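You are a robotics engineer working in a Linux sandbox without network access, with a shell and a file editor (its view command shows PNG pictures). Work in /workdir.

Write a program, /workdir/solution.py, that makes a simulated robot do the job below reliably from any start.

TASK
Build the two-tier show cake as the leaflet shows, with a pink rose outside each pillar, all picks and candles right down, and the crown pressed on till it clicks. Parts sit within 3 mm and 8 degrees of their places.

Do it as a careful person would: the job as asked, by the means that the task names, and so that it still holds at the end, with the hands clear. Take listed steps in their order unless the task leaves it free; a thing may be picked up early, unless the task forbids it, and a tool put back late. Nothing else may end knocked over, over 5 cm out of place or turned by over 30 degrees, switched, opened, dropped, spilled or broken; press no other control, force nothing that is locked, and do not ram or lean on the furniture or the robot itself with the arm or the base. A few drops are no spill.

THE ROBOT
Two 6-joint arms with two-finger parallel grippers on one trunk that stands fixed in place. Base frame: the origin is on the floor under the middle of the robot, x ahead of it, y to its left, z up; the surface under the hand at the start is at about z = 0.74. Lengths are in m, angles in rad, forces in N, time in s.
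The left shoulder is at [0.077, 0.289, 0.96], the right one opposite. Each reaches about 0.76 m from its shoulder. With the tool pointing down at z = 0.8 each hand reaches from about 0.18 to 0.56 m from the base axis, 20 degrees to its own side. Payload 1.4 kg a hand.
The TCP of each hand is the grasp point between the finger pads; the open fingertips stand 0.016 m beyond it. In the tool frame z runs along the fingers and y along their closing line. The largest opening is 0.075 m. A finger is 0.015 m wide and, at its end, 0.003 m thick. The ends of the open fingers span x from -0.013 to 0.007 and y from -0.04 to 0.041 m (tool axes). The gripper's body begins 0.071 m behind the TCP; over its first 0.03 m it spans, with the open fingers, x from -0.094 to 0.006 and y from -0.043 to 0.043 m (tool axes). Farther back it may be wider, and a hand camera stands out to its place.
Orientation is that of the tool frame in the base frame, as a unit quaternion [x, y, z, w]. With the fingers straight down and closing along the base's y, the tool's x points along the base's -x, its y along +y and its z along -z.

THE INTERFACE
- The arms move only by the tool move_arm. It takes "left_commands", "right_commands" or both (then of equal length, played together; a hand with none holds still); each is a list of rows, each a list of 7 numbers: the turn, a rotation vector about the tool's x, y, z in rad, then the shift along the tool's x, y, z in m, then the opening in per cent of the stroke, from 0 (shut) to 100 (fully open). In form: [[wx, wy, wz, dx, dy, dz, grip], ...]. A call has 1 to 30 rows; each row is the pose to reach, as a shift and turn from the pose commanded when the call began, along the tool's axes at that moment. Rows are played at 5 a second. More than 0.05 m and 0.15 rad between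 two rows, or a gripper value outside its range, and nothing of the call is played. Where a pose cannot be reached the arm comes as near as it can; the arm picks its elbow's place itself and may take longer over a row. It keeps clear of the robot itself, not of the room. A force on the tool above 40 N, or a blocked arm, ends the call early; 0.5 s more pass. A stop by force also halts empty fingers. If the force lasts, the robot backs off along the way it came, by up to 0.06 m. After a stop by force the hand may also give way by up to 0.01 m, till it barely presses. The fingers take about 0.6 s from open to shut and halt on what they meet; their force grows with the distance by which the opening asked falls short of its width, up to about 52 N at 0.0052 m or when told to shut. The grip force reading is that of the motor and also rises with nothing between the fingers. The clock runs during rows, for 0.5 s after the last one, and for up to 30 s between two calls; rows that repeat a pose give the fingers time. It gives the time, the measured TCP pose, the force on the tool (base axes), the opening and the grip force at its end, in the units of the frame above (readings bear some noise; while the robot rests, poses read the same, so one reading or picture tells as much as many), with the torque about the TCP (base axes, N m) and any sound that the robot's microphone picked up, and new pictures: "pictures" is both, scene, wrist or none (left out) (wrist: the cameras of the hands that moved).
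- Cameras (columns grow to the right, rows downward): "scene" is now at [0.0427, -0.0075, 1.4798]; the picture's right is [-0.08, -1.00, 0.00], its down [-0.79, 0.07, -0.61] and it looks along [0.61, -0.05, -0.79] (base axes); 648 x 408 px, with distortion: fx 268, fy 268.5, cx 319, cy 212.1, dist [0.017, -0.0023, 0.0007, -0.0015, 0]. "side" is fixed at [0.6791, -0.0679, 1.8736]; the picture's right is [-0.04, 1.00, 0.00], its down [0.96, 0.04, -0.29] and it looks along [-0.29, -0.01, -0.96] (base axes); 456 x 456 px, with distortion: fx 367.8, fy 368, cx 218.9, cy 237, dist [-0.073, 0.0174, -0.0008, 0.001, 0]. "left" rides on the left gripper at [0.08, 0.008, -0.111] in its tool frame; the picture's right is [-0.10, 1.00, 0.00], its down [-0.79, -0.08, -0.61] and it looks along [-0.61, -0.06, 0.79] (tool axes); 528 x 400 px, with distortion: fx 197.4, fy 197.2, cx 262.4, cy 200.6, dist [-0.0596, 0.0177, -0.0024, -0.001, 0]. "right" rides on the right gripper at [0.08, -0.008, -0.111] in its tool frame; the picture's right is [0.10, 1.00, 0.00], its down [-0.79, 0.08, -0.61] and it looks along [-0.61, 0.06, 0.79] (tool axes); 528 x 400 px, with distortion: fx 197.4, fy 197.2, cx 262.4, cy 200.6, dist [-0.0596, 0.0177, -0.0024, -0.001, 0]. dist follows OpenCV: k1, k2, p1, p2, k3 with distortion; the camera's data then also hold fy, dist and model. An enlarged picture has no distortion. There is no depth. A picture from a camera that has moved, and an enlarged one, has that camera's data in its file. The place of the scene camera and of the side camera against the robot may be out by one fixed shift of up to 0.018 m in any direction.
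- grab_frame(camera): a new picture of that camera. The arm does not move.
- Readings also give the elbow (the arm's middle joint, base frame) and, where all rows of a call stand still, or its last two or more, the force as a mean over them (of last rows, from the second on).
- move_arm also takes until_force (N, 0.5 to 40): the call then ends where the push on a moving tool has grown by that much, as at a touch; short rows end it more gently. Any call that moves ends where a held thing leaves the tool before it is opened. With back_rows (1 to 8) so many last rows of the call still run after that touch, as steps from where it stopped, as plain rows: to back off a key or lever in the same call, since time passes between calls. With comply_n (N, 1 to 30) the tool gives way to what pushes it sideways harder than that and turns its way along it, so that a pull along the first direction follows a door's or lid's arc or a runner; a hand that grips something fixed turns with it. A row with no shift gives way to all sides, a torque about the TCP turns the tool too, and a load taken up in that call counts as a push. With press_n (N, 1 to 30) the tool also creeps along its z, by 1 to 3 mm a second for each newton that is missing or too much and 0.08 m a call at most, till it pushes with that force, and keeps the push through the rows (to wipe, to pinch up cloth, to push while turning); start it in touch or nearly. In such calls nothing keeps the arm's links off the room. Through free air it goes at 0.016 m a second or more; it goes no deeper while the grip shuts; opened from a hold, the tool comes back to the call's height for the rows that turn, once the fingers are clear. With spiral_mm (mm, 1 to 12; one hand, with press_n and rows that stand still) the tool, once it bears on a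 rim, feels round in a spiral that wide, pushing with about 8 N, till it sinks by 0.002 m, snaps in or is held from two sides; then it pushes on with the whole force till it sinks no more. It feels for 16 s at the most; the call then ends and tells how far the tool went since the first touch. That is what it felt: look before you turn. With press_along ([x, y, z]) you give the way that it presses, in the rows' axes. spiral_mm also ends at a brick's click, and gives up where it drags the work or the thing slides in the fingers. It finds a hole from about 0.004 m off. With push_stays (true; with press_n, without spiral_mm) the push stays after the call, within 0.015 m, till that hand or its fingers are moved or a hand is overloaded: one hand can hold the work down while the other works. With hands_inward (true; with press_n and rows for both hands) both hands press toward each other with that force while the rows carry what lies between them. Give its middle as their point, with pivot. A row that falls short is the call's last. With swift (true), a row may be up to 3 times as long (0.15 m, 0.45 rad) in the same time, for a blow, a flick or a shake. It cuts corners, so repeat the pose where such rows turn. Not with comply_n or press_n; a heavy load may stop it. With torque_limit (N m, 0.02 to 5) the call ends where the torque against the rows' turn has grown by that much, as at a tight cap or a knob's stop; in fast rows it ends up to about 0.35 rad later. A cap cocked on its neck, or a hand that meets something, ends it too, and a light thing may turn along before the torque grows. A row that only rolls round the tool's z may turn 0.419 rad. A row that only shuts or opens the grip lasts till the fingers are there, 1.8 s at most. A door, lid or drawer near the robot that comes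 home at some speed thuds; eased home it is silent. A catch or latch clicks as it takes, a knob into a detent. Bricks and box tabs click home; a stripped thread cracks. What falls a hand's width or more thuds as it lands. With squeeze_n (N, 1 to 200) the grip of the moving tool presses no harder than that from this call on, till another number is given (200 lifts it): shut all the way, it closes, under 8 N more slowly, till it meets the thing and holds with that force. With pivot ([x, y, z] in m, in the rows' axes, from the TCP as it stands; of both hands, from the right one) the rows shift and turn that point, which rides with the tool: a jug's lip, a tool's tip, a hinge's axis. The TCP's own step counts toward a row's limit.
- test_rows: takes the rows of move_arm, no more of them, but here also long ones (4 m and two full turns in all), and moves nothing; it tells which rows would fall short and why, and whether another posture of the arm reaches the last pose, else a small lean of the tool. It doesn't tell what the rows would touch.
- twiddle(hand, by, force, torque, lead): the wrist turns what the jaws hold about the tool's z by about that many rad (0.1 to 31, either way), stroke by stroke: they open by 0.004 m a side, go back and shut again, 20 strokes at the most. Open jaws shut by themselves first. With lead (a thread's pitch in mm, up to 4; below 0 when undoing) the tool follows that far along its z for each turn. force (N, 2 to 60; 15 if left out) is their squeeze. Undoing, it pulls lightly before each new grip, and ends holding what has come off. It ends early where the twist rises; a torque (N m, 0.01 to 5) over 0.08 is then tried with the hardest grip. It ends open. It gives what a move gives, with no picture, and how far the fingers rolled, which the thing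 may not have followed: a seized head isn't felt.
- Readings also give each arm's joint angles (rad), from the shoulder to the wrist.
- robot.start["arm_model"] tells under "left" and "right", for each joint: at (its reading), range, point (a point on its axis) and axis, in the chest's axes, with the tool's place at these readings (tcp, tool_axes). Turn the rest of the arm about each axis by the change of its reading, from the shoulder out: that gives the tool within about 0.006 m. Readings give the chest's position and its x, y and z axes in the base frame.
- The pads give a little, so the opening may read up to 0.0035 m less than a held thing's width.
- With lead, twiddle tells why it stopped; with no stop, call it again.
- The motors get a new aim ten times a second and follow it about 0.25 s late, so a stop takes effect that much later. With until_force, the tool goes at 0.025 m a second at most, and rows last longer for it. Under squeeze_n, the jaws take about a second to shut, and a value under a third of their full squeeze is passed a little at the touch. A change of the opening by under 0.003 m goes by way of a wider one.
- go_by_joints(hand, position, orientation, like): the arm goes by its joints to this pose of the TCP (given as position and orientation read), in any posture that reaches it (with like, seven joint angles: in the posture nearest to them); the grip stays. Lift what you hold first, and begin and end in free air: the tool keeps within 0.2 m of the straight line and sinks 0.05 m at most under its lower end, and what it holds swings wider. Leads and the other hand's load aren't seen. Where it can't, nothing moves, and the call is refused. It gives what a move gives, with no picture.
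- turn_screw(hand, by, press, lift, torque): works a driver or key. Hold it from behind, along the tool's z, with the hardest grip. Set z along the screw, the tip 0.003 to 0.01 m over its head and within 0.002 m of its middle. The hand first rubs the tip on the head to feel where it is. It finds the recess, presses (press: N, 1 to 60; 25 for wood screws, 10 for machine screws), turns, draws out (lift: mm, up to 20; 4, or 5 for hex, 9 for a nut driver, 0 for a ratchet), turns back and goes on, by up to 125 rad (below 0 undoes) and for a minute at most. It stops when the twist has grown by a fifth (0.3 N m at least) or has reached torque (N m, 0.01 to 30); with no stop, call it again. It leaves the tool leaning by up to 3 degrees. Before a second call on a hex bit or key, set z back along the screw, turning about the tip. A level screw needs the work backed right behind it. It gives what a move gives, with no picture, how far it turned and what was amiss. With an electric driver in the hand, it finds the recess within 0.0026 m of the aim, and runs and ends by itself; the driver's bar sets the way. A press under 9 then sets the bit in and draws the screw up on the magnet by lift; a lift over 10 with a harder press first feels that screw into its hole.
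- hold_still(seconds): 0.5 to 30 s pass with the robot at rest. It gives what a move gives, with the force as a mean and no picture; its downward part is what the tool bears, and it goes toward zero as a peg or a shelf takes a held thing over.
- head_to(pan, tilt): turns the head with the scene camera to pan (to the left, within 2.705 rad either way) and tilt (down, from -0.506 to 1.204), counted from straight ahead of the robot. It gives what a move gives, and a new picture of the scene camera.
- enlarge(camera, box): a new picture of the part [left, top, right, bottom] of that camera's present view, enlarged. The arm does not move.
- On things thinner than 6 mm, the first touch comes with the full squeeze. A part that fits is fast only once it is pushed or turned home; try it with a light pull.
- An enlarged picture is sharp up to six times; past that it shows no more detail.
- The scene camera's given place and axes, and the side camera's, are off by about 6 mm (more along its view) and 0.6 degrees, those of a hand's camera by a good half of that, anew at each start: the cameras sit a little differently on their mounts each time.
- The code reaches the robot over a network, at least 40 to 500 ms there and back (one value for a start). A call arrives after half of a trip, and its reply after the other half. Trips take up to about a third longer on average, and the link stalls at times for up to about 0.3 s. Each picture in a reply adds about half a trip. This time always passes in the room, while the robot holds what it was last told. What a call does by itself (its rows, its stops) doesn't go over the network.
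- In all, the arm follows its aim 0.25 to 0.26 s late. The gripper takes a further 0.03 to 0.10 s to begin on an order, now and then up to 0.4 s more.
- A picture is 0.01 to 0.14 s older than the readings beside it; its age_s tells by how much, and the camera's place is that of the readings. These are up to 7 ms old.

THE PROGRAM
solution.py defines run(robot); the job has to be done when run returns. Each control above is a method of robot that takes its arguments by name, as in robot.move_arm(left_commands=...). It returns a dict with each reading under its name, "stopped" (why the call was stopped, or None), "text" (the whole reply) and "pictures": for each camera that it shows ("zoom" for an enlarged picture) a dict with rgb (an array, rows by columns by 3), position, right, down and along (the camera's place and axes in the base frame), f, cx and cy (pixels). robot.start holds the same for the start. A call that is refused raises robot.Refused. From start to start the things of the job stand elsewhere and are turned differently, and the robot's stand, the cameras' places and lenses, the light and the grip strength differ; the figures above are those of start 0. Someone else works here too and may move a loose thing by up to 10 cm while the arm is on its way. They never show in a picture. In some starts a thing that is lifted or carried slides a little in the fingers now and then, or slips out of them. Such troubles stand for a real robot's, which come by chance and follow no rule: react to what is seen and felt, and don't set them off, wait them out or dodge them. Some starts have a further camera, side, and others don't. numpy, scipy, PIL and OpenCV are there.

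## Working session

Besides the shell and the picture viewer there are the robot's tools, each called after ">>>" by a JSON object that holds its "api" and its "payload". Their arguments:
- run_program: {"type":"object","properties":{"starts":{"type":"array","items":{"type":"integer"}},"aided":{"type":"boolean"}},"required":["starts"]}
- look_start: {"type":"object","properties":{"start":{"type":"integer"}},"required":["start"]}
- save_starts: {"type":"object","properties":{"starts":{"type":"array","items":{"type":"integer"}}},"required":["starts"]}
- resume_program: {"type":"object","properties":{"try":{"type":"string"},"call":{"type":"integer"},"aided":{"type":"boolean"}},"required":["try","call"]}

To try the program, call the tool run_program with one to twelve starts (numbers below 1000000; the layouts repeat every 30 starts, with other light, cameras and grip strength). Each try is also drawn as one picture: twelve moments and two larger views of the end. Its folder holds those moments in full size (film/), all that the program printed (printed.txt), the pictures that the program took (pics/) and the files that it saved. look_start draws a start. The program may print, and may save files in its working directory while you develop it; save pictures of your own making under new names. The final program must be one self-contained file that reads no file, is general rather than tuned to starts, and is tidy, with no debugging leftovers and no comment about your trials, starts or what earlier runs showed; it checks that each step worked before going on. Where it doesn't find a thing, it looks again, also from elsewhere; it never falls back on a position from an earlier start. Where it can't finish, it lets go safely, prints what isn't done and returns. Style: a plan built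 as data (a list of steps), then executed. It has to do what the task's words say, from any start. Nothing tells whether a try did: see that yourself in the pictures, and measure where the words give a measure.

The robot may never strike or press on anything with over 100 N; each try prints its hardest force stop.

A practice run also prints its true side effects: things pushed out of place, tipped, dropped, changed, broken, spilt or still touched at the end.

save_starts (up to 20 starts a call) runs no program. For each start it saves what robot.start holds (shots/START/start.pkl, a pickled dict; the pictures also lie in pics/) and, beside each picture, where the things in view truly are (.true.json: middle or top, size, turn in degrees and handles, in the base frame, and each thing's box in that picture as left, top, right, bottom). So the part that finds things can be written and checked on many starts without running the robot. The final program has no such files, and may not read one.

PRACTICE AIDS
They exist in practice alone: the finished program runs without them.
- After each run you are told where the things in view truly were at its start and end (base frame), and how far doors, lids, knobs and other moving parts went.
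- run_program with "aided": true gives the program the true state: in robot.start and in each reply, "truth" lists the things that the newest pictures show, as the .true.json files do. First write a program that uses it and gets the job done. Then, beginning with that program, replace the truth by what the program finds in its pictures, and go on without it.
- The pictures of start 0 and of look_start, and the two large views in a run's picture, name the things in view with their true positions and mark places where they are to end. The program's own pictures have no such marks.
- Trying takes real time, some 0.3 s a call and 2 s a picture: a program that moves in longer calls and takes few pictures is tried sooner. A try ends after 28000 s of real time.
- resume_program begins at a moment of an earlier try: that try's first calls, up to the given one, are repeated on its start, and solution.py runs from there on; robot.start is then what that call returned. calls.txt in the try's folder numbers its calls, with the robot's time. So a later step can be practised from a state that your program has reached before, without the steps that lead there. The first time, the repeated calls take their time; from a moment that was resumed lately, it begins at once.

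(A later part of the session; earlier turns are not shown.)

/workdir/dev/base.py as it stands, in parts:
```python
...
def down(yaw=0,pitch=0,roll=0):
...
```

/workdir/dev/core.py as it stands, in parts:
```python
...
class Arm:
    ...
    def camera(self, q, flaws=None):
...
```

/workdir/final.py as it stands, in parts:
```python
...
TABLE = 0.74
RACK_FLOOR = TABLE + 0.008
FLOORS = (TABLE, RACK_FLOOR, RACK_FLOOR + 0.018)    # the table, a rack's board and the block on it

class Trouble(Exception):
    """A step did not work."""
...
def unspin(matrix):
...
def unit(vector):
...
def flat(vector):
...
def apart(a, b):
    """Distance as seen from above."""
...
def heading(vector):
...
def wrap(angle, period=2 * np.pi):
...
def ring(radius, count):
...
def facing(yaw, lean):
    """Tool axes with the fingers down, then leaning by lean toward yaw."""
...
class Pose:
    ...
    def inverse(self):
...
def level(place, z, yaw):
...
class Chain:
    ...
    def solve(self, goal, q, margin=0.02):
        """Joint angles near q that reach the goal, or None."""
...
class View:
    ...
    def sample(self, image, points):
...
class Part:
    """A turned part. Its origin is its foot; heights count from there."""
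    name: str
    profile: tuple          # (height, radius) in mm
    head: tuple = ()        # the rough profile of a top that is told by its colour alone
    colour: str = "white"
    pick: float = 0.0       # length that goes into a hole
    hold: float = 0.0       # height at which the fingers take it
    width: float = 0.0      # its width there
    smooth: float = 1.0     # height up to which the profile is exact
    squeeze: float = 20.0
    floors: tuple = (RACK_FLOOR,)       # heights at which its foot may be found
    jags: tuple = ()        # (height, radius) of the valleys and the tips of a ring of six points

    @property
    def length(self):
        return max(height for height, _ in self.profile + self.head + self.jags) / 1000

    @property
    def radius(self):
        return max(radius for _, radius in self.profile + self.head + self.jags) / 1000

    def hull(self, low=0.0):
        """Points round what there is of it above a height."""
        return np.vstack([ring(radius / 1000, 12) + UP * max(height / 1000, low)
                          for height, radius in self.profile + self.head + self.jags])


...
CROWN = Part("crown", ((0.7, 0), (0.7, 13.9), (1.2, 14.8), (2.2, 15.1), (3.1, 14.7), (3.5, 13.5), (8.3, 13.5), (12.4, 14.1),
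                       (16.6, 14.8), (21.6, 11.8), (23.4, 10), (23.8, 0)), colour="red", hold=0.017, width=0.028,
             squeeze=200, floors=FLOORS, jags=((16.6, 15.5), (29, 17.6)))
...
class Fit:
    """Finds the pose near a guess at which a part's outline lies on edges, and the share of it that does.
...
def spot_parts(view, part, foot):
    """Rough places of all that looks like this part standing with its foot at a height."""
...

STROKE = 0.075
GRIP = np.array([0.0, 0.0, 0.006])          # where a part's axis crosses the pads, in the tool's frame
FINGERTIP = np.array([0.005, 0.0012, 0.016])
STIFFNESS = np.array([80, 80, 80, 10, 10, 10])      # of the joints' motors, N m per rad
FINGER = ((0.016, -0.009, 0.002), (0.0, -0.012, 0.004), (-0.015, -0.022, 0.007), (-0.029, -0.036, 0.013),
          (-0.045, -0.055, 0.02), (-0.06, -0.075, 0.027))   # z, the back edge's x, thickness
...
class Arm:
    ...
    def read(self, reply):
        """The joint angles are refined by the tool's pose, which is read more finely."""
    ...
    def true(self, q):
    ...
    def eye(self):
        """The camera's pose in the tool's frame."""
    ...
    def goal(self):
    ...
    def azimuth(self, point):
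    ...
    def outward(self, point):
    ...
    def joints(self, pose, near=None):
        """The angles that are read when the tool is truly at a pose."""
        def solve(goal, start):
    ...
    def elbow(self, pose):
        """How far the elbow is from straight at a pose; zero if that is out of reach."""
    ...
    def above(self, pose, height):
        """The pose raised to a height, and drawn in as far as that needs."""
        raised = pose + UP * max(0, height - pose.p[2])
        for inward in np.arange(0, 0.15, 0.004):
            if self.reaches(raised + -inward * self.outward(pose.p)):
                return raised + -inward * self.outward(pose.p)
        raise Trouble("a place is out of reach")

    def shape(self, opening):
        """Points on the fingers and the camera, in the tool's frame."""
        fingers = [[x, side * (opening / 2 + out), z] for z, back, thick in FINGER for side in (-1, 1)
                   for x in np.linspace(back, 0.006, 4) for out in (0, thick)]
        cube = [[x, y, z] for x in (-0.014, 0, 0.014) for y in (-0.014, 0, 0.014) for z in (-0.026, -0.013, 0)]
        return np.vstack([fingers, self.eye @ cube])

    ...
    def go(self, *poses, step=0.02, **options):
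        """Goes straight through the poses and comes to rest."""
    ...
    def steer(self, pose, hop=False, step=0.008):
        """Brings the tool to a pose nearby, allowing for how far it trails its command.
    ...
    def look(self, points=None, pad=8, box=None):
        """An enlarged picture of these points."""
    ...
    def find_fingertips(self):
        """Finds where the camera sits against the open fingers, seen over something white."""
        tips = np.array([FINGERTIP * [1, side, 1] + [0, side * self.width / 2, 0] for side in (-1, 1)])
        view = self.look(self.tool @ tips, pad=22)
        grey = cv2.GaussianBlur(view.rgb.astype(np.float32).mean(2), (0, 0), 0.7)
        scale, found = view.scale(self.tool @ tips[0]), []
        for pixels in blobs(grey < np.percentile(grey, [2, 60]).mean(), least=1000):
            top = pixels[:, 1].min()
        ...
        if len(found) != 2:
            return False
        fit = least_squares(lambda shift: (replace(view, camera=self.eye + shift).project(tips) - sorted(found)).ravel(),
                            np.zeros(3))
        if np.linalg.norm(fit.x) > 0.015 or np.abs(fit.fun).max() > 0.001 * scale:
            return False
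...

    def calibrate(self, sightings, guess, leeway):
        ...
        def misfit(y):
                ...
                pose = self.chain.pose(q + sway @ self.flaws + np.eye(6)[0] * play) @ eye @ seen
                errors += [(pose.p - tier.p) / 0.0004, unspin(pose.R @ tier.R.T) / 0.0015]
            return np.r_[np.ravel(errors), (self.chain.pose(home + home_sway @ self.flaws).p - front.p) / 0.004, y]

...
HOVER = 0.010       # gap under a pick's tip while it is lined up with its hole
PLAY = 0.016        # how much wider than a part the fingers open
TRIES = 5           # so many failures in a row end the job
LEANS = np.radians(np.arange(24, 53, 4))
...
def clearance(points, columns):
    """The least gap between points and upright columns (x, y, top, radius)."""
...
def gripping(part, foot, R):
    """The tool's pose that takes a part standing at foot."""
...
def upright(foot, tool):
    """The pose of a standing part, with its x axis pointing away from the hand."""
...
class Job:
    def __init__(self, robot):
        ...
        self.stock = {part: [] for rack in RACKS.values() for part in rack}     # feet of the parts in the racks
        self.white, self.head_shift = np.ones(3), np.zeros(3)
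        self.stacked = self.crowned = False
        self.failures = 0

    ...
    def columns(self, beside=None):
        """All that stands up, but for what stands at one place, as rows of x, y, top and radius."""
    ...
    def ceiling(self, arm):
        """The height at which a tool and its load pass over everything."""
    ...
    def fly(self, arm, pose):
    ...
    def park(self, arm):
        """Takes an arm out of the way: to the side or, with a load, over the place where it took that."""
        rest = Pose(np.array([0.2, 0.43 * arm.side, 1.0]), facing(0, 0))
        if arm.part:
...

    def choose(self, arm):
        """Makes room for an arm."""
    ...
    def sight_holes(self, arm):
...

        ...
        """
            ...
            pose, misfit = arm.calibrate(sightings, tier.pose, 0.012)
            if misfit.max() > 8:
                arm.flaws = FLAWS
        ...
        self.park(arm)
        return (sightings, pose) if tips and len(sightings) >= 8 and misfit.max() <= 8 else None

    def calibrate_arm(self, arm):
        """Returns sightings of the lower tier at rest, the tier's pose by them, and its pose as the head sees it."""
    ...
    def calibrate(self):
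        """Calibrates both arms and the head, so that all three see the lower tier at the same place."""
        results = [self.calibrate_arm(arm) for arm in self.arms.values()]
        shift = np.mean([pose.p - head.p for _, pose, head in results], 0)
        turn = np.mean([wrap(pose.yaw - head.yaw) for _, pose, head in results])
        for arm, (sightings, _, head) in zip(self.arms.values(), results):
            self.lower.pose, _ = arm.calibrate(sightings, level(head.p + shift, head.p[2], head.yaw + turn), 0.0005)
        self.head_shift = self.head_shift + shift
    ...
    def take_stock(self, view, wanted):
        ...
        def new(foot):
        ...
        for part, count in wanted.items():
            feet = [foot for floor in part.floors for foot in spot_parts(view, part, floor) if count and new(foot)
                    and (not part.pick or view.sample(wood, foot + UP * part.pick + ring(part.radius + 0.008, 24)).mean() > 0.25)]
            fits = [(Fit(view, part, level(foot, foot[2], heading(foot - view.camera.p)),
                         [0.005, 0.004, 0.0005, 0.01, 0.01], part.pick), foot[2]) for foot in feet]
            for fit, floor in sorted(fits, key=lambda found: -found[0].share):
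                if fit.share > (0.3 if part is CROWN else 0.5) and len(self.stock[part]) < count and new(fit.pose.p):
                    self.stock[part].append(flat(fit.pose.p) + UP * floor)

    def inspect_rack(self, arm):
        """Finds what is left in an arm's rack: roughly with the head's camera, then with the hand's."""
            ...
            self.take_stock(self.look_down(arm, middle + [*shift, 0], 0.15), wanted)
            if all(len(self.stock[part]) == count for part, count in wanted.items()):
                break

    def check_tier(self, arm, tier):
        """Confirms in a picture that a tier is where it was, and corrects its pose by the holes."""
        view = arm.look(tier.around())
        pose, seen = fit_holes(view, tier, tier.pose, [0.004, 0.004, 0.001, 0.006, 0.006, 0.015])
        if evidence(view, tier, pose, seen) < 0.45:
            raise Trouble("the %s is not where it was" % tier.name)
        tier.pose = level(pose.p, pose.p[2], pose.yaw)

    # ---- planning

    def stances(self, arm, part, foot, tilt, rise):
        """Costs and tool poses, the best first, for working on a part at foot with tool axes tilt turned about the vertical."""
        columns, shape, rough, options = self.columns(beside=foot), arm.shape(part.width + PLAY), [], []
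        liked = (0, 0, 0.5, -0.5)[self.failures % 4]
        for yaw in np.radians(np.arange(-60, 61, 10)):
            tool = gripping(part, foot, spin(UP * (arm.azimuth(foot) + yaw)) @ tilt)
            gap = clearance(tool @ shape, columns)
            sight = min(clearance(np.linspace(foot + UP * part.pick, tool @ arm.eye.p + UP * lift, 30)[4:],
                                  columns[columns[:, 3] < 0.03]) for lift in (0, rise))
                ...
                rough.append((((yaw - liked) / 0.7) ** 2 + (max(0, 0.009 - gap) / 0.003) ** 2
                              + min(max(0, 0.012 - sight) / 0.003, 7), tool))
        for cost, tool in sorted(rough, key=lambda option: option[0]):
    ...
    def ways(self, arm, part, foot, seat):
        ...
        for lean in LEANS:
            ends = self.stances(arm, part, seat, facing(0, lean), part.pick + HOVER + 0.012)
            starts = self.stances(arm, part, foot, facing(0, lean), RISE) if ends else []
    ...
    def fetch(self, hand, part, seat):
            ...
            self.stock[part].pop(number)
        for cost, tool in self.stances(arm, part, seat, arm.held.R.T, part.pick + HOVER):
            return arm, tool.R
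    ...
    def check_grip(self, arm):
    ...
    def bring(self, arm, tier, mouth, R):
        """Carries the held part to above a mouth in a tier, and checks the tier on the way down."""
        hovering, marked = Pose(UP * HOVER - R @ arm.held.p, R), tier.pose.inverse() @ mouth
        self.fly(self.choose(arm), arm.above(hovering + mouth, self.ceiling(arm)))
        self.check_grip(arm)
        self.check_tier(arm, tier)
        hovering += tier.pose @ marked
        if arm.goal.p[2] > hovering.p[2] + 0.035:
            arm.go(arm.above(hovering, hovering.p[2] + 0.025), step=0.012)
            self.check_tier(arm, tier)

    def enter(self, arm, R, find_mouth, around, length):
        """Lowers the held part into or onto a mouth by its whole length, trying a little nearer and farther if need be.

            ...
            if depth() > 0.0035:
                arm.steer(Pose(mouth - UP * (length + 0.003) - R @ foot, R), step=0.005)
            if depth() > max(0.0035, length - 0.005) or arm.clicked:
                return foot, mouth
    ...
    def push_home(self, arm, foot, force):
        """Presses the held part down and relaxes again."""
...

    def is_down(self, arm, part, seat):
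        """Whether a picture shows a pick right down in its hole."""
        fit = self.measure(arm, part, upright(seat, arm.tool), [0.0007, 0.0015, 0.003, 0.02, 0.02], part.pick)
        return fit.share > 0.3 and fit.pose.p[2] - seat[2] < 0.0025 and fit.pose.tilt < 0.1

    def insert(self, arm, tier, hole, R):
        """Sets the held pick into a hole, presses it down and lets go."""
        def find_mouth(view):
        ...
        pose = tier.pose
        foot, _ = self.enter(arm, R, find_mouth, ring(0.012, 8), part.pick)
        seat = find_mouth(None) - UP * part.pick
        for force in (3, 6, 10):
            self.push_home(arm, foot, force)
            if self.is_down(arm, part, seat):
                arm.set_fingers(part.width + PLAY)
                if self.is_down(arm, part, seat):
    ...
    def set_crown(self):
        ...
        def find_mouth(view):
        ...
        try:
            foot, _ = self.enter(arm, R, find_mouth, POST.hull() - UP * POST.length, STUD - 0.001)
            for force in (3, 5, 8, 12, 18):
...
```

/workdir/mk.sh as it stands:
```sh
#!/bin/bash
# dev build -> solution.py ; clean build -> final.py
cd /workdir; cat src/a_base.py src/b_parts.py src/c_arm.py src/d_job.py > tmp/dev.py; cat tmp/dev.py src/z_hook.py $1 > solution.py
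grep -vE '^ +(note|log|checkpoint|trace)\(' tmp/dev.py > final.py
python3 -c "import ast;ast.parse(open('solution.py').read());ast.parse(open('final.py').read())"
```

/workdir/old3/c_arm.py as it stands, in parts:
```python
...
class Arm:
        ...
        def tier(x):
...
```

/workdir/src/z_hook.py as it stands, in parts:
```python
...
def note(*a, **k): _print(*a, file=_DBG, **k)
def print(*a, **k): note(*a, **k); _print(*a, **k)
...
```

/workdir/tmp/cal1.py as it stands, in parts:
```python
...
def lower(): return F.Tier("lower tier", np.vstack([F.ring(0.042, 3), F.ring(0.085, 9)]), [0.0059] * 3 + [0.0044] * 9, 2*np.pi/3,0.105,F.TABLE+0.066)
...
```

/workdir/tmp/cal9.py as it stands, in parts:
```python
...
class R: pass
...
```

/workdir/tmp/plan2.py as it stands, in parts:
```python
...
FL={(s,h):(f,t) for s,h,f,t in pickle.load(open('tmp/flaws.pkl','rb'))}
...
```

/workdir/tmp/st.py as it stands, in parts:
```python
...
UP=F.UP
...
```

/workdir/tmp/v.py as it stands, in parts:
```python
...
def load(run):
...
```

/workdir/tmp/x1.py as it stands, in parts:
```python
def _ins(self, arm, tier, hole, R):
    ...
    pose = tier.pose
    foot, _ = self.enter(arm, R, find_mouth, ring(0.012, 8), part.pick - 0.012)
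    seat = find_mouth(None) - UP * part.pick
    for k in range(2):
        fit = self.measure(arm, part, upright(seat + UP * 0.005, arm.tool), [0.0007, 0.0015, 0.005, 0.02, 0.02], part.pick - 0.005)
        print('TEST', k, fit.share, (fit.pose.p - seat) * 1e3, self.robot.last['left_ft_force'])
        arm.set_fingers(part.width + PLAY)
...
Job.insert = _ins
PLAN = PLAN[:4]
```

```bash
cd /workdir; cp -r src tmp/src_024; python3 - <<'PY'
import re
def sub(path, old, new, n=1):
    s=open(path).read(); assert s.count(old)==n, (path, old, s.count(old)); open(path,'w').write(s.replace(old,new))
A,B,C,D=['src/%s.py'%k for k in ('a_base','b_parts','c_arm','d_job')]
sub(A,"FLOORS = (TABLE, RACK_FLOOR, RACK_FLOOR + 0.018)    # the table, a rack's board and the block on it",
      "FLOORS = (RACK_FLOOR + 0.018, RACK_FLOOR, TABLE)    # the block on a rack, the rack's board and the table")
sub(B,"# heights at which its foot may be found","# heights at which its foot may be found, the usual one first")
sub(C,"errors += [(pose.p - tier.p) / 0.0004, unspin(pose.R @ tier.R.T) / 0.0015]","errors += [(pose.p - tier.p) / 0.0008, unspin(pose.R @ tier.R.T) / 0.003]")
sub(C,"            return np.r_[np.ravel(errors), (self.chain.pose(home + home_sway @ self.flaws).p - front.p) / 0.004, y]",
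"""            drift = self.chain.pose(home + home_sway @ self.flaws).p - front.p
            return np.r_[np.ravel(errors), drift / [0.003, 0.008, 0.003], y]""")
sub(C,'''"""The pose raised to a height, and drawn in as far as that needs."""''','''"""The pose raised to a height, and moved in or out as far as that needs."""''')
sub(C,"for inward in np.arange(0, 0.15, 0.004):","for inward in sorted(np.arange(-15, 38) * 0.004, key=abs):")
sub(D,"if misfit.max() > 8:","if misfit.max() > MISFIT:")
sub(D,"misfit.max() <= 8 else None","misfit.max() <= MISFIT else None")
sub(D,"TRIES = 5 ","DROP = 0.009        # a pick may be let go this far from the bottom of its hole, where the fingers have no room\nMISFIT = 5          # sightings that disagree by more than so many times the usual are not of a tier at rest\nTRIES = 5 ")
sub(D,"""        shift = np.mean([pose.p - head.p for _, pose, head in results], 0)
        turn = np.mean([wrap(pose.yaw - head.yaw) for _, pose, head in results])
        for arm, (sightings, _, head) in zip(self.arms.values(), results):
""","""        ways = [arm.outward(pose.p) for arm, _, pose, _ in results]     # an arm knows distances better than directions
        shift = np.linalg.solve([*ways, UP], [*((pose.p - head.p) @ way for way, (_, _, pose, head) in zip(ways, results)), 0])
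        turn = np.mean([wrap(pose.yaw - arm.azimuth(pose.p) - head.yaw + arm.azimuth(head.p + shift))
                        for arm, _, pose, head in results])
        for arm, sightings, _, head in results:
""")
sub(D,"results = [self.calibrate_arm(arm) for arm in self.arms.values()]","results = [(arm, *self.calibrate_arm(arm)) for arm in self.arms.values()]")
sub(D,"rest = Pose(np.array([0.2, 0.43 * arm.side, 1.0]), facing(0, 0))","rest = Pose(np.array([0.23, 0.44 * arm.side, 1.0]), facing(0.4 * arm.side, 0.25))")
sub(D,"""            feet = [foot for floor in part.floors for foot in spot_parts(view, part, floor) if count and new(foot)
                    and (not part.pick or view.sample(wood, foot + UP * part.pick + ring(part.radius + 0.008, 24)).mean() > 0.25)]
            fits = [(Fit(view, part, level(foot, foot[2], heading(foot - view.camera.p)),
                         [0.005, 0.004, 0.0005, 0.01, 0.01], part.pick), foot[2]) for foot in feet]
            note("   stock", part.name, [(round(fit.share, 2), round(floor, 3)) for fit, floor in fits]) if part is CROWN else 0
            for fit, floor in sorted(fits, key=lambda found: -found[0].share):
                if fit.share > (0.3 if part is CROWN else 0.5) and len(self.stock[part]) < count and new(fit.pose.p):
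                    self.stock[part].append(flat(fit.pose.p) + UP * floor)
""","""            floor, around = part.floors[0], UP * part.pick + ring(part.radius + 0.008, 24)
            fits = [Fit(view, part, level(foot, floor, heading(foot - view.camera.p)), [0.005, 0.004, 0.0005, 0.01, 0.01], part.pick)
                    for foot in spot_parts(view, part, floor)
                    if count and new(foot) and (not part.pick or view.sample(wood, foot + around).mean() > 0.25)]
            note("   stock", part.name, [round(fit.share, 2) for fit in fits]) if part is CROWN else 0
            for fit in sorted(fits, key=lambda fit: -fit.share):
                if fit.share > (0.3 if part is CROWN else 0.5) and len(self.stock[part]) < count and new(fit.pose.p):
                    self.stock[part].append(flat(fit.pose.p) + UP * floor)
                    self.seen_from[part] = view.camera.p
""")
sub(D,"""        self.white, self.head_shift = np.ones(3), np.zeros(3)
""","""        self.seen_from = {}
        self.white, self.head_shift = np.ones(3), np.zeros(3)
""")
sub(D,"""            if all(len(self.stock[part]) == count for part, count in wanted.items()):
                break

""","""            if all(len(self.stock[part]) == count for part, count in wanted.items()):
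                break
        for part in (part for part in wanted if len(part.floors) > 1):
            self.stock[part] = [self.find_floor(arm, part, foot) for foot in self.stock[part]]

    def find_floor(self, arm, part, foot):
        \"\"\"Where a part stands that was seen in line with foot, by a second look from low down.\"\"\"
        sight = foot - self.seen_from[part]
        feet = [foot + sight * (floor - foot[2]) / sight[2] for floor in part.floors]
        tool = gripping(part, foot, facing(arm.azimuth(foot), LEANS[0]))
        self.fly(arm, arm.above(tool, max(tool.p[2] + 0.06, self.columns_near(foot) + 0.03)))
        view = arm.look(np.vstack([foot + part.hull() for foot in feet]), pad=12)
        shares = [Fit(view, part, upright(foot, arm.tool), [0.002, 0.002, 0.0005, 0.005, 0.005]).share for foot in feet]
        note("   floors", np.round(shares, 2))
        return feet[np.argmax(shares)]

""")
sub(D,"arm.above(tool, max(tool.p[2] + 0.06, self.columns_near(foot) + 0.03))","arm.above(tool, tool.p[2] + 0.06)")
sub(D,'''        """Confirms in a picture that a tier is where it was, and corrects its pose by the holes."""''',
      '''        """Whether a picture shows a tier where it was. If so, corrects its pose by the holes."""''')
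sub(D,"""            raise Trouble("the %s is not where it was" % tier.name)
        tier.pose = level(pose.p, pose.p[2], pose.yaw)
""","""            return False
        tier.pose = level(pose.p, pose.p[2], pose.yaw)
        return True
""")
sub(D,'''        """Carries the held part to above a mouth in a tier, and checks the tier on the way down."""
        hovering, marked = Pose(UP * HOVER - R @ arm.held.p, R), tier.pose.inverse() @ mouth
        self.fly(self.choose(arm), arm.above(hovering + mouth, self.ceiling(arm)))
        self.check_grip(arm)
        self.check_tier(arm, tier)
        hovering += tier.pose @ marked
        if arm.goal.p[2] > hovering.p[2] + 0.035:
            arm.go(arm.above(hovering, hovering.p[2] + 0.025), step=0.012)
            self.check_tier(arm, tier)
''','''        """Carries the held part to above a mouth in a tier, and checks the tier from in front of it on the way."""
        hovering, marked = Pose(UP * HOVER - R @ arm.held.p, R), tier.pose.inverse() @ mouth
        ahead = unit(flat(R[:, 2]))
        back = max(0, (mouth - tier.pose.p) @ ahead + 0.03)
        self.fly(self.choose(arm), arm.above(hovering + mouth + -back * ahead, self.ceiling(arm)))
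        self.check_grip(arm)
        if not self.check_tier(arm, tier):
            raise Trouble("the %s is not where it was" % tier.name)
        hovering += tier.pose @ marked
        self.fly(arm, arm.above(hovering, min(hovering.p[2] + 0.025, self.ceiling(arm))))
        self.check_tier(arm, tier)
''')
PY
cat tmp/plan2.py; cat tmp/st.py; sed -n 1,60p tmp/cal9.py
```

```text
import sys,time,json; sys.path.insert(0,'tmp')
from v import *
UP=F.UP
FL={(s,h):(f,t) for s,h,f,t in pickle.load(open('tmp/flaws.pkl','rb'))}
class R: pass
F.Arm.allows=lambda s,*p:True
def test(s,cal,shift=(0,0)):
    th={}
    for f in glob.glob('/workdir/shots/%d/pics/*.true.json'%s):
        for t in json.load(open(f))['things']: th[(t['name'],tuple(np.round(t['centre'],3)))]=t
    g=lambda n:[np.array([*k[1][:2],0.748]) for k in th if n in k[0]]
    lo=[t for k,t in th.items() if 'lower' in k[0]][0]
    r=R(); r.start=pickle.load(open('shots/%d/start.pkl'%s,'rb')); j=F.Job(r)
    for h,a in j.arms.items(): a.flaws=FL[cal,h][0]; a.aim=a.joints(F.Pose(np.array([0.2,0.43*a.side,1.0]),F.facing(0,0)))
    j.lower.pose=F.level(g('lower')[0]+[*shift,0],0.806,np.radians(lo['yaw']+90)); j.upper.pose=F.level(g('upper')[0],0.802,0)
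    j.stock[F.PILLAR]=g('pillar'); j.stock[F.PINK]=g('pink'); j.stock[F.YELLOW]=g('yellow')
    u=j.upper.pose.p
    j.stock[F.CANDLE]=[np.array([u[0]-0.125-0.045*i,u[1]+0.02+0.045*k,0.748]) for i in (0,1) for k in (-1,0,1)]
    sf=j.shortfall(); out='%2d (%.3f,%.3f) short %2.0f |'%(s,*j.lower.pose.p[:2],np.linalg.norm(sf)*1e3)
    if sf.any(): j.lower.pose+=sf+0.015*F.unit(sf)
    for hand,part,tier,holes in [p[2] for p in F.PLAN if p[1] is F.Job.set_picks]:
        t=getattr(j,tier)
        if tier=='upper': t.pose=F.level(j.lower.pose.p,0.898,j.lower.pose.yaw+np.pi/6)
        for k,hole in enumerate(sorted(holes,key=lambda h:-F.apart(t.seat(h,part),j.arms[hand].base))):
            seat=t.seat(hole,part)
            try:
                if k>2: raise StopIteration
                a,n,tool=j.plan(hand,part,seat); lean=np.pi-tool.tilt
                c=j.stances(a,part,seat,F.facing(0,lean),part.pick+0.022)[0][0]
                out+=' %s%2.0f/%.0f'%('R' if a.hand!=hand else '',np.degrees(lean),c)
            except F.Trouble: out+=' XXX'; n=0
            except StopIteration: n=0
            j.stock[part].pop(n); t.parts[hole]=part
        out+=' |'
    print(out,flush=True)
if __name__=='__main__':
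    for cal in map(int,sys.argv[1].split(',')):
        print('arms of',cal)
        for s in map(int,sys.argv[2].split(',')): t=time.time(); test(s,cal,eval(sys.argv[3]) if len(sys.argv)>3 else (0,0))
    print(time.time()-t)
import sys,zlib; sys.path.insert(0,'tmp')
from v import *
UP=F.UP
def unflat(o):
    if isinstance(o,list): return [unflat(v) for v in o]
    if not (isinstance(o,tuple) and o and isinstance(o[0],str)): return o
    if o[0]=='@part': return PARTS[o[1]]
    if o[0]=='@robot': return None
    if o[0]=='@dict': return {unflat(k):unflat(v) for k,v in o[1]}
    x=object.__new__(getattr(F,o[1])); x.__dict__.update({k:unflat(v) for k,v in o[2].items()}); return x
def job(L,n):
    e=[e for e in L if e['tag']=='state' and e['n']<=n][-1]
    return unflat(pickle.loads(zlib.decompress(e['state'])))
import sys,json; sys.path.insert(0,'tmp')
from st import *
from scipy.optimize import least_squares
class R: pass
DATA=[]
for s,T in ((2,(0.497,0.01)),(5,(0.528,-0.015)),(7,(0.542,0.012)),(10,(0.401,0.032)),(16,(0.487,-0.007)),(17,(0.524,-0.028))):
    L=load('024_start%d'%s); r=R(); r.start=pickle.load(open('shots/%d/start.pkl'%s,'rb')); j=job(L,130)
    for h in ('left','right'):
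        e=[e for e in L if e['tag']=='cal' and e['hand']==h][-1]
        a=j.arms[h]; sg=[(q,F.Pose(p,R_)) for q,p,R_ in e['sightings']]
        DATA.append((s,a,sg,np.array([*T,0.806]),j.lower.pose))
def fit(a,sg,guess,leeway,sp=0.0004,sr=0.0015,hp=0.004,extra=()):
    n=len(sg); ne=len(extra)
    spread=np.r_[F.FLAW_SPREAD,[0.005]*3,leeway,leeway,0.1,[0.002]*n,[e[1] for e in extra]]
    usual=np.r_[F.FLAWS,np.zeros(len(spread)-13)]
    sw=[a.chain.sway(q) for q,_ in sg]; front=F.Pose(F.TRUEST*[1,a.side,1],F.facing(0,0)); home=a.chain.solve(front,a.chain.rest); hs=a.chain.sway(home)
    def mis(y):
        x=usual+y*spread; t=F.Pose(guess.p+[x[16],x[17],0],F.spin(UP*x[18])@guess.R); ex=dict(zip([e[0] for e in extra],x[19+n:])); g=lambda k:ex.get(k,0)
        eye=F.Pose(a.mount.p+a.lens_shift+[g('ex'),g('ey'),g('ez')],F.spin(x[13:16])@a.mount.R); er=[]
        for (q,seen),S,pl in zip(sg,sw,x[19:19+n]):
            qq=q+S@x[:13]+np.eye(6)[0]*pl+(q-home)*[g('k%d'%i) for i in range(6)]
            pose=a.chain.pose(qq)@eye@F.Pose(seen.p*(1+g('sc')),seen.R)
            pose=F.Pose(pose.p+[0,0,g('z')],F.spin([g('tx'),g('ty'),0])@pose.R)
            er+=[(pose.p-t.p)/sp,F.unspin(pose.R@t.R.T)/sr]
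        return np.r_[np.ravel(er),(a.chain.pose(home+hs@x[:13]).p-front.p)/hp,y]
    f=least_squares(mis,np.zeros(len(spread)),method='lm',ftol=1e-4); x=usual+f.x*spread
    return x,f.fun[:6*n].reshape(-1,6)*([sp]*3+[sr]*3),(a.chain.pose(home+hs@x[:13]).p-front.p),x[19+n:]
if __name__=='__main__':
  for name,kw in (('now',{}),('loose',dict(sp=0.0008,sr=0.003)),('loose hp3',dict(sp=0.0008,sr=0.003,hp=0.0025)),('eye',dict(extra=[('ex',.002),('ey',.002),('ez',.002)])),('sc',dict(extra=[('sc',.02)])),('k',dict(extra=[('k%d'%i,.01) for i in range(6)]))):
    E=[];M=[];X=[]
    for s,a,sg,T,P in DATA:
        x,m,h,ex=fit(a,sg,F.Pose(T,P.R),0.03,**kw); d=np.r_[x[16:18],0]; o=a.outward(T); E.append([d@o,d@np.cross(UP,o)*a.side]); M.append([np.sqrt((m[:,:3]**2).mean()),np.sqrt((m[:,3:]**2).mean())]); X.append(ex)
    E=np.array(E)*1e3; print(name,'radial',E[:,0].round(0),'side',E[:,1].round(0),'rms',(np.mean(M,0)*1e3).round(2),np.mean(X,0).round(4),np.std(X,0).round(4))
  for s,a,sg,T,P in DATA:
    x,m,h,ex=fit(a,sg,F.Pose(T,P.R),0.0005,hp=1); print(s,a.hand[0],np.degrees(x[:6]).round(1),(x[10:13]*1e3).round(1),'home',(h*1e3).round(1),(np.sqrt((m[:,:3]**2).mean())*1e3).round(2))
```

```bash
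cd /workdir; python3 - <<'PY'
def sub(path, old, new, n=1):
    s=open(path).read(); assert s.count(old)==n, (path, old, s.count(old)); open(path,'w').write(s.replace(old,new))
A,B,C,D=['src/%s.py'%k for k in ('a_base','b_parts','c_arm','d_job')]
sub(C,'''    def shape(self, opening):
        """Points on the fingers and the camera, in the tool's frame."""
        fingers = [[x, side * (opening / 2 + out), z] for z, back, thick in FINGER for side in (-1, 1)
                   for x in np.linspace(back, 0.006, 4) for out in (0, thick)]
''','''    def shape(self, width):
        """Points on the camera and on fingers that open and shut on something this wide, in the tool's frame."""
        fingers = [[x, side * (width / 2 + out), z] for z, back, thick in FINGER for side in (-1, 1)
                   for x in np.linspace(back, 0.006, 4) for out in (0, PLAY / 2, PLAY / 2 + thick)]
''')
sub(C,"STROKE = 0.075\n","STROKE = 0.075\nPLAY = 0.016                                # how much wider than a part the fingers open\n")
sub(D,"PLAY = 0.016        # how much wider than a part the fingers open\n","")
sub(D,"DROP = 0.009        # a pick may be let go this far from the bottom of its hole, where the fingers have no room\n",
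      "DROP = 0.3          # where the fingers have no room, a pick slides down its hole by itself for this share of its length\n")
sub(D,"def stances(self, arm, part, foot, tilt, rise):","def stances(self, arm, part, foot, tilt, rise, drop=0.0):")
sub(D,"arm.shape(part.width + PLAY), [], []","arm.shape(part.width), [], []")
sub(D,"            gap = clearance(tool @ shape, columns)\n","            tight, gap = (clearance((tool + UP * lift) @ shape, columns) for lift in (0, drop))\n")
sub(D,"""                              + min(max(0, 0.012 - sight) / 0.003, 7), tool))""","""                              + (tight < 0.003) + min(max(0, 0.012 - sight) / 0.002, 10), tool))""")
sub(D,"facing(0, lean), part.pick + HOVER + 0.012)","facing(0, lean), part.pick + HOVER + 0.012, DROP * part.pick)")
sub(D,"arm.held.R.T, part.pick + HOVER):","arm.held.R.T, part.pick + HOVER, DROP * part.pick):")
sub(D,"arm.steer(Pose(mouth - UP * (length + 0.003) - R @ foot, R), step=0.005)","arm.steer(Pose(mouth - UP * length - R @ foot, R), step=0.005)")
sub(D,"max(0.0035, length - 0.005)","max(0.0035, length - 0.008)")
sub(D,"by its whole length, trying","by a length, trying")
sub(D,"STUD - 0.001)","STUD + 0.002)")
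sub(D,'''    def is_down(self, arm, part, seat):
        """Whether a picture shows a pick right down in its hole."""''','''    def is_down(self, arm, part, seat, leeway=0.0025):
        """Whether a picture shows a pick in its hole, within some leeway of the bottom."""''')
sub(D,"upright(seat, arm.tool), [0.0007, 0.0015, 0.003, 0.02, 0.02], part.pick)","upright(seat, arm.tool), [0.0007, 0.0015, 0.002 + leeway / 2, 0.02, 0.02], part.pick)")
sub(D,"fit.pose.p[2] - seat[2] < 0.0025 and","fit.pose.p[2] - seat[2] < leeway and")
sub(D,'''        foot, _ = self.enter(arm, R, find_mouth, ring(0.012, 8), part.pick)
        seat = find_mouth(None) - UP * part.pick
        for force in (3, 6, 10):
            self.push_home(arm, foot, force)
            if self.is_down(arm, part, seat):
''','''        seat = tier.seat(hole, part)
        room = clearance(Pose(seat - R @ arm.held.p, R) @ arm.shape(part.width), self.columns())
        drop = np.clip(0.004 - room, 0, DROP * part.pick) if room < 0.002 else 0
        note("   room", round(room * 1e3, 1), "drop", round(drop * 1e3, 1))
        foot, _ = self.enter(arm, R, find_mouth, ring(0.012, 8), part.pick - (drop or -0.003))
        seat = find_mouth(None) - UP * part.pick
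        for force in (0 if drop else 3, 6, 10):
            if force:
                self.push_home(arm, foot, force)
            if self.is_down(arm, part, seat, part.pick / 2):
''')
s=open('tmp/plan2.py').read()
s=s.replace("F.Pose(np.array([0.2,0.43*a.side,1.0]),F.facing(0,0))","F.Pose(np.array([0.23,0.44*a.side,1.0]),F.facing(0.4*a.side,0.25))")
s=s.replace("c=j.stances(a,part,seat,F.facing(0,lean),part.pick+0.022)[0][0]","c,tl=j.stances(a,part,seat,F.facing(0,lean),part.pick+0.022,F.DROP*part.pick)[0]; cl=j.columns(); room=F.clearance(tl@a.shape(part.width),cl); sight=F.clearance(np.linspace(seat+UP*part.pick,tl@a.eye.p,30)[4:],cl[cl[:,3]<0.03])")
s=s.replace("np.degrees(lean),c)","np.degrees(lean),c)+('(r%.0f)'%(room*1e3) if room<0.002 else '')+('(s%.0f)'%(sight*1e3) if sight<0.005 else '')")
open('tmp/plan2.py','w').write(s)
PY
./mk.sh; head -20 tmp/v.py; python3 -c "
import pickle; print([(s,h) for s,h,f,t in pickle.load(open('tmp/flaws.pkl','rb'))])"; time python3 tmp/plan2.py 5,7 5,6,7,17,19,23,28,2,16
```

```text
"""usage: v.py run pattern cols size [from to]  -> tmp/a.png"""
import sys, pickle, re, glob, numpy as np, cv2
sys.path.insert(0, '/workdir')
from PIL import Image, ImageDraw
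import final as F
np.set_printoptions(precision=4, suppress=True, linewidth=200)
PARTS = {p.name: p for p in vars(F).values() if isinstance(p, F.Part)}
def load(run):
    if not run.endswith('.pkl'): run = sorted(glob.glob('/workdir/runs/%s*/log.pkl' % run))[0]
    return pickle.load(open(run, 'rb'))
def view(e):
    v = e['view']
    return F.View(cv2.imdecode(v['png'], 1), v['f'], v['c'], F.Pose(v['p'], v['R']), v['white'])
def draw(v, part, pose, low, img, col, k=1.0):
    o = F.Outline(v, part, pose, low)
    for x, y in (v.project(pose @ o.points) + .5) * k:
        if 0 <= x < img.shape[1] and 0 <= y < img.shape[0]: img[int(y), int(x)] = col
def tile(e, size, marks=True, gain=True):
    v = view(e); k = size / max(v.rgb.shape[:2])
    img = cv2.resize(v.rgb, None, fx=k, fy=k, interpolation=cv2.INTER_AREA if k < 1 else cv2.INTER_CUBIC)
[(2, 'left'), (2, 'right'), (3, 'left'), (3, 'right'), (5, 'left'), (5, 'right'), (8, 'left'), (8, 'right'), (9, 'left'), (9, 'right'), (10, 'left'), (10, 'right'), (11, 'left'), (11, 'right'), (12, 'left'), (12, 'right'), (14, 'left'), (14, 'right'), (15, 'left'), (15, 'right'), (16, 'left'), (16, 'right'), (17, 'left'), (17, 'right')]
arms of 5
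 5 (0.528,-0.015) short  0 | 40/0 36/0 24/0 | 52/13(s-7) 44/2 28/0 | R40/0 44/3 36/0 | R48/0 40/1 40/0 |
 6 (0.533,0.005) short  0 | 36/1 32/0 28/0 | 48/12(s-7) 40/3 28/0 | R40/0 R40/0 36/0 | R40/1 44/1 44/0 |
 7 (0.542,0.012) short  0 | 40/0 32/0 28/0 | 48/11(r-0)(s-3) 36/3 28/0 | R40/0 R40/0 36/0 | R52/0 48/1 44/1 |
17 (0.524,-0.028) short  0 | 40/0 36/0 28/0 | 48/15(r-0)(s-4) 40/3 28/0 | R32/0 R40/0 36/0 | R44/0 40/0 40/0 |
19 (0.523,-0.005) short  0 | 36/1 32/0 24/0 | 48/11(r-0)(s-4) 36/3 28/0 | R32/0 R40/0 36/0 | R40/1 44/0 40/0 |
23 (0.523,0.002) short  0 | 36/0 32/0 24/0 | 44/12(s-2) 40/3 28/0 | R36/0 44/2 32/1 | R44/0 40/1 40/1 |
28 (0.525,0.000) short  0 | 36/1 32/0 28/0 | 48/11(s-6) 36/2 28/0 | R36/0 40/3 36/0 | R44/0 44/1 40/0 |
 2 (0.497,0.010) short  0 | 32/0 28/0 28/0 | 36/8(r-1) 28/2 28/0 | 40/0 36/3 32/0 | R44/0 40/1 36/0 |
16 (0.487,-0.007) short  0 | 32/0 28/0 28/0 | 40/8(r-3) 32/2 28/0 | 40/0 R32/0 32/0 | 36/5 40/1 32/0 |
arms of 7Traceback (most recent call last):
  File "/workdir/tmp/plan2.py", line 39, in <module>
    for s in map(int,sys.argv[2].split(',')): t=time.time(); test(s,cal,eval(sys.argv[3]) if len(sys.argv)>3 else (0,0))
                                                             ~~~~^^^^^^^^^^^^^^^^^^^^^^^^^^^^^^^^^^^^^^^^^^^^^^^^^^^^^^^
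  File "/workdir/tmp/plan2.py", line 14, in test
    for h,a in j.arms.items(): a.flaws=FL[cal,h][0]; a.aim=a.joints(F.Pose(np.array([0.23,0.44*a.side,1.0]),F.facing(0.4*a.side,0.25)))
                                       ~~^^^^^^^
KeyError: (7, 'left')

real	3m12.453s
user	3m12.271s
sys	0m0.100s
```

```bash
cd /workdir; cat > tmp/far.py <<'PY'
import sys,json; sys.path.insert(0,'tmp')
from plan2 import *
def setup(s,cal):
    th={}
    for f in glob.glob('/workdir/shots/%d/pics/*.true.json'%s):
        for t in json.load(open(f))['things']: th[(t['name'],tuple(np.round(t['centre'],3)))]=t
    g=lambda n:[np.array([*k[1][:2],0.748]) for k in th if n in k[0]]
    lo=[t for k,t in th.items() if 'lower' in k[0]][0]
    r=R(); r.start=pickle.load(open('shots/%d/start.pkl'%s,'rb')); j=F.Job(r)
    for h,a in j.arms.items(): a.flaws=FL[cal,h][0]; a.aim=a.joints(F.Pose(np.array([0.23,0.44*a.side,1.0]),F.facing(0.4*a.side,0.25)))
    j.lower.pose=F.level(g('lower')[0],0.806,np.radians(lo['yaw']+90)); j.upper.pose=F.level(g('upper')[0],0.802,0)
    j.stock[F.PILLAR]=g('pillar'); j.stock[F.PINK]=g('pink'); j.stock[F.YELLOW]=g('yellow')
    return j
if __name__=='__main__':
  for s in (5,7,17):
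    j=setup(s,5); t=j.lower; t.parts={k:F.PILLAR for k in range(3)}; part=F.PINK; seat=t.seat(3,part); cl=j.columns()
    for a in j.arms.values():
        print(s,a.hand,'yaw',np.degrees(t.pose.yaw).round(),'az',np.degrees(a.azimuth(seat)).round(),'d',F.apart(seat,a.base).round(3))
        for lean in (36,44,52,60):
            out='  %d:'%lean
            for yaw in range(-40,41,10):
                tl=F.gripping(part,seat,F.facing(a.azimuth(seat)+np.radians(yaw),np.radians(lean)))
                out+=' | %3.0f %3.0f %3.0f %.2f'%(F.clearance(tl@a.shape(part.width),cl)*1e3,F.clearance((tl+UP*0.0084)@a.shape(part.width),cl)*1e3,F.clearance(np.linspace(seat+UP*part.pick,tl@a.eye.p,30)[4:],cl[cl[:,3]<0.03])*1e3,a.elbow(tl+UP*0.05))
            print(out)
PY
python3 tmp/far.py
```

```text
5 left yaw 3.0 az -29.0 d 0.634
  36: |   0   0  31 0.00 |  -5  -2  28 0.00 |  -5  -1  25 0.00 |  -2   3  20 0.00 |  -0   3  14 0.00 |   3   3   4 0.00 |   4   7   1 0.00 |   4  11  -6 0.00 |   4   9  -7 0.00
  44: |   0   0  31 0.00 |  -3  -3  28 0.00 |  -8  -3  24 0.00 |  -4  -1  20 0.45 |  -3  -1  14 0.49 |   0   0   2 0.45 |   3   4  -4 0.24 |   3   9  -7 0.00 |   3   6  -8 0.00
  52: |  -0   0  32 0.00 |  -3  -3  28 0.61 |  -6  -5  24 0.76 |  -5  -5  20 0.84 |  -6  -5  14 0.86 |  -3  -2   2 0.84 |  -3   1  -4 0.77 |   2   5  -7 0.62 |  -2   4  -8 0.23
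  60: |   0   0  32 0.68 |  -4  -3  28 0.89 |  -6  -5  24 1.01 | -10  -5  20 1.07 | -11  -8  14 1.10 | -13  -5   2 1.08 | -13  -5  -4 1.01 | -13  -5  -7 0.89 | -13  -5  -8 0.70
5 right yaw 3.0 az 28.0 d 0.624
  36: |   4   5  -2 0.00 |   4  10  -9 0.00 |   4  10  -5 0.00 |   4   6   2 0.00 |   3   3   7 0.00 |  -1   3  15 0.00 |  -3   2  21 0.00 |  -5  -2  25 0.00 |  -3  -2  29 0.00
  44: |   2   2  -2 0.00 |   3   7  -9 0.00 |   3   7  -5 0.51 |   3   3  -8 0.60 |  -0  -0   6 0.63 |  -4  -1  15 0.60 |  -5  -1  21 0.51 |  -7  -3  25 0.00 |  -2  -2  29 0.00
  52: |  -3  -0  -2 0.51 |   0   5  -9 0.74 |   1   5  -5 0.86 |  -3   0  -8 0.93 |  -3  -3   6 0.95 |  -7  -5  15 0.93 |  -5  -5  21 0.86 |  -5  -5  25 0.73 |  -2  -2  29 0.49
  60: | -12  -4  -2 0.80 | -12  -4  -9 0.98 | -12  -4  -5 1.09 | -12  -4  -8 1.15 | -11  -5   6 1.17 | -10  -8  15 1.15 |  -9  -5  21 1.08 |  -6  -5  25 0.97 |  -3  -2  29 0.79
7 left yaw 0.0 az -27.0 d 0.636
  36: |  -2  -1  30 0.00 |  -5  -2  26 0.00 |  -5   1  22 0.00 |  -2   3  17 0.00 |   2   3  11 0.00 |   4   5   2 0.00 |   4   9  -3 0.00 |   4  11  -9 0.00 |   4   6  -4 0.00
  44: |  -1  -1  30 0.00 |  -6  -3  26 0.00 |  -6  -1  22 0.00 |  -5  -1  17 0.41 |  -1  -1  11 0.46 |   2   2  -8 0.41 |   3   6  -3 0.00 |   3   8 -11 0.00 |   3   3  -4 0.00
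  52: |  -2  -1  30 0.00 |  -4  -4  26 0.59 |  -6  -5  22 0.74 |  -7  -5  17 0.82 |  -3  -3  11 0.85 |  -3  -1  -9 0.82 |  -1   4  -3 0.75 |   2   5 -11 0.60 |  -3   1  -3 0.00
  60: |  -1  -1  30 0.66 |  -6  -5  26 0.87 |  -7  -5  22 0.99 | -10  -8  17 1.06 | -12  -5  11 1.08 | -13  -5  -9 1.06 | -13  -5  -3 1.00 | -13  -5 -11 0.88 | -13  -5  -3 0.67
7 right yaw 0.0 az 29.0 d 0.647
  36: |   4   7  -5 0.00 |   4  12  -9 0.00 |   4   8  -2 0.00 |   4   4   3 0.00 |   1   3  12 0.00 |  -2   3  18 0.00 |  -5   0  23 0.00 |  -5  -3  27 0.00 |  -1  -1  30 0.00
  44: |   3   4  -5 0.00 |   3   9  -9 0.00 |   3   5  -2 0.00 |   1   1  -5 0.00 |  -2  -1  12 0.00 |  -5  -1  18 0.00 |  -7  -1  23 0.00 |  -5  -3  27 0.00 |  -0  -0  30 0.00
  52: |  -3   2  -5 0.00 |   3   5  -9 0.43 |  -2   3  -2 0.62 |  -3  -2  -5 0.71 |  -4  -4  12 0.74 |  -6  -5  18 0.71 |  -6  -5  23 0.62 |  -4  -4  27 0.41 |  -2  -1  30 0.00
  60: | -12  -4  -5 0.53 | -12  -4  -9 0.77 | -12  -4  -2 0.91 | -12  -4  -5 0.98 | -11  -6  12 1.00 |  -9  -7  18 0.97 |  -6  -5  23 0.90 |  -6  -4  27 0.77 |  -1  -1  30 0.52
17 left yaw 1.0 az -31.0 d 0.639
  36: |   0   0  31 0.00 |  -5  -3  28 0.00 |  -5  -1  25 0.00 |  -2   3  20 0.00 |   0   3  14 0.00 |   4   4   4 0.00 |   4   7   1 0.00 |   4  11  -7 0.00 |   4   8  -8 0.00
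  44: |  -0  -0  31 0.00 |  -3  -3  28 0.00 |  -8  -2  24 0.00 |  -4  -1  20 0.35 |  -3  -1  14 0.41 |   0   0   2 0.36 |   3   4  -4 0.00 |   3   9  -7 0.00 |   3   5  -8 0.00
  52: |  -1  -0  32 0.00 |  -3  -3  28 0.55 |  -6  -5  24 0.72 |  -5  -5  20 0.80 |  -6  -5  14 0.82 |  -3  -2   2 0.80 |  -3   1  -4 0.72 |   3   5  -7 0.57 |  -2   3  -7 0.00
  60: |  -0  -0  32 0.63 |  -5  -3  28 0.85 |  -6  -4  24 0.97 | -11  -5  20 1.04 | -13  -8  14 1.07 | -13  -6   2 1.04 | -14  -6  -4 0.98 | -14  -6  -7 0.86 | -14  -6  -7 0.65
17 right yaw 1.0 az 26.0 d 0.613
  36: |   4   6  -3 0.00 |   4  10  -9 0.00 |   4  10  -4 0.00 |   4   5   2 0.00 |   3   3   8 0.00 |  -1   3  16 0.00 |  -4   2  21 0.00 |  -5  -2  26 0.00 |  -3  -2  29 0.00
  44: |   3   3  -2 0.00 |   3   7 -10 0.51 |   3   7  -5 0.66 |   2   2 -10 0.73 |  -0  -0   8 0.75 |  -4  -1  16 0.73 |  -5  -1  21 0.65 |  -7  -3  26 0.50 |  -2  -2  29 0.00
  52: |  -3   0  -2 0.65 |   1   5  -9 0.84 |  -0   5  -4 0.95 |  -3  -0 -10 1.02 |  -3  -3   8 1.04 |  -7  -5  16 1.02 |  -6  -5  21 0.95 |  -4  -4  26 0.84 |  -2  -2  29 0.64
  60: | -14  -6  -2 0.90 | -14  -6  -9 1.06 | -14  -6  -4 1.16 | -14  -6 -10 1.22 | -13  -6   8 1.24 | -11  -8  16 1.22 |  -7  -5  21 1.16 |  -6  -5  26 1.06 |  -2  -2  29 0.89
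```

```bash
cd /workdir; python3 - <<'PY'
s=open('tmp/x1.py').read()
s=s.replace("part.pick - 0.012)","part.pick - 0.019)").replace("UP * 0.005, arm.tool), [0.0007, 0.0015, 0.005, 0.02, 0.02], part.pick - 0.005)","UP * (0.002 if k else 0.019), arm.tool), [0.0007, 0.0015, 0.004, 0.02, 0.02], part.pick - (0 if k else 0.019))").replace("PLAN[:4]","PLAN[:5]")
s=s.replace("print('TEST', k, fit.share, (fit.pose.p - seat) * 1e3, self.robot.last['left_ft_force'])","print('TEST', k, round(fit.share, 2), ((fit.pose.p - seat) * 1e3).round(1), end=' ' if k == 0 else '\\n')")
open('tmp/x1.py','w').write(s)
PY
./res.sh 024_start16 149 tmp/x1.py; tail -22 solution.py | cut -c1-200
```

```text
    finally:
        _pk.dump(_LOG, open('log.pkl', 'wb')); print('cpu', round(_time.process_time() - t0), 'calls', r.n, 't', r.now)

_STATE=(3,149,b'eJzt1gt0lNW5MOAEEoggVAW5lKogKmjFexWRuqOgKKkIaLUtWAhJYAIhCUkQ8FZEBUNHRB2sgtYL3kGrqLVa9AMFUSrg8YKIImBUpBYB8QLeOJOZhP4tYDnrX//611nreVZWZr69v3fvd3/z7j0zPmva3jkZKfGs3LIhwxPxhr3LhiQuT3SOZ1eU
def _ins(self, arm, tier, hole, R):
    def find_mouth(view):
        nonlocal pose
        if view: pose, _ = fit_holes(view, tier, pose, [0.003, 0.003, 0.00005, 0.001, 0.001, 0.005])
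        return pose @ tier.holes[hole]
    part = arm.part
    self.bring(arm, tier, tier.pose @ tier.holes[hole], R)
    pose = tier.pose
    foot, _ = self.enter(arm, R, find_mouth, ring(0.012, 8), part.pick - 0.019)
    seat = find_mouth(None) - UP * part.pick
    for k in range(2):
        fit = self.measure(arm, part, upright(seat + UP * (0.002 if k else 0.019), arm.tool), [0.0007, 0.0015, 0.004, 0.02, 0.02], part.pick - (0 if k else 0.019))
        print('TEST', k, round(fit.share, 2), ((fit.pose.p - seat) * 1e3).round(1), end=' ' if k == 0 else '\n')
        arm.set_fingers(part.width + PLAY)
    tier.parts[hole], arm.part = part, None
    self.withdraw(arm)
Job.insert = _ins
PLAN = PLAN[:5]
```

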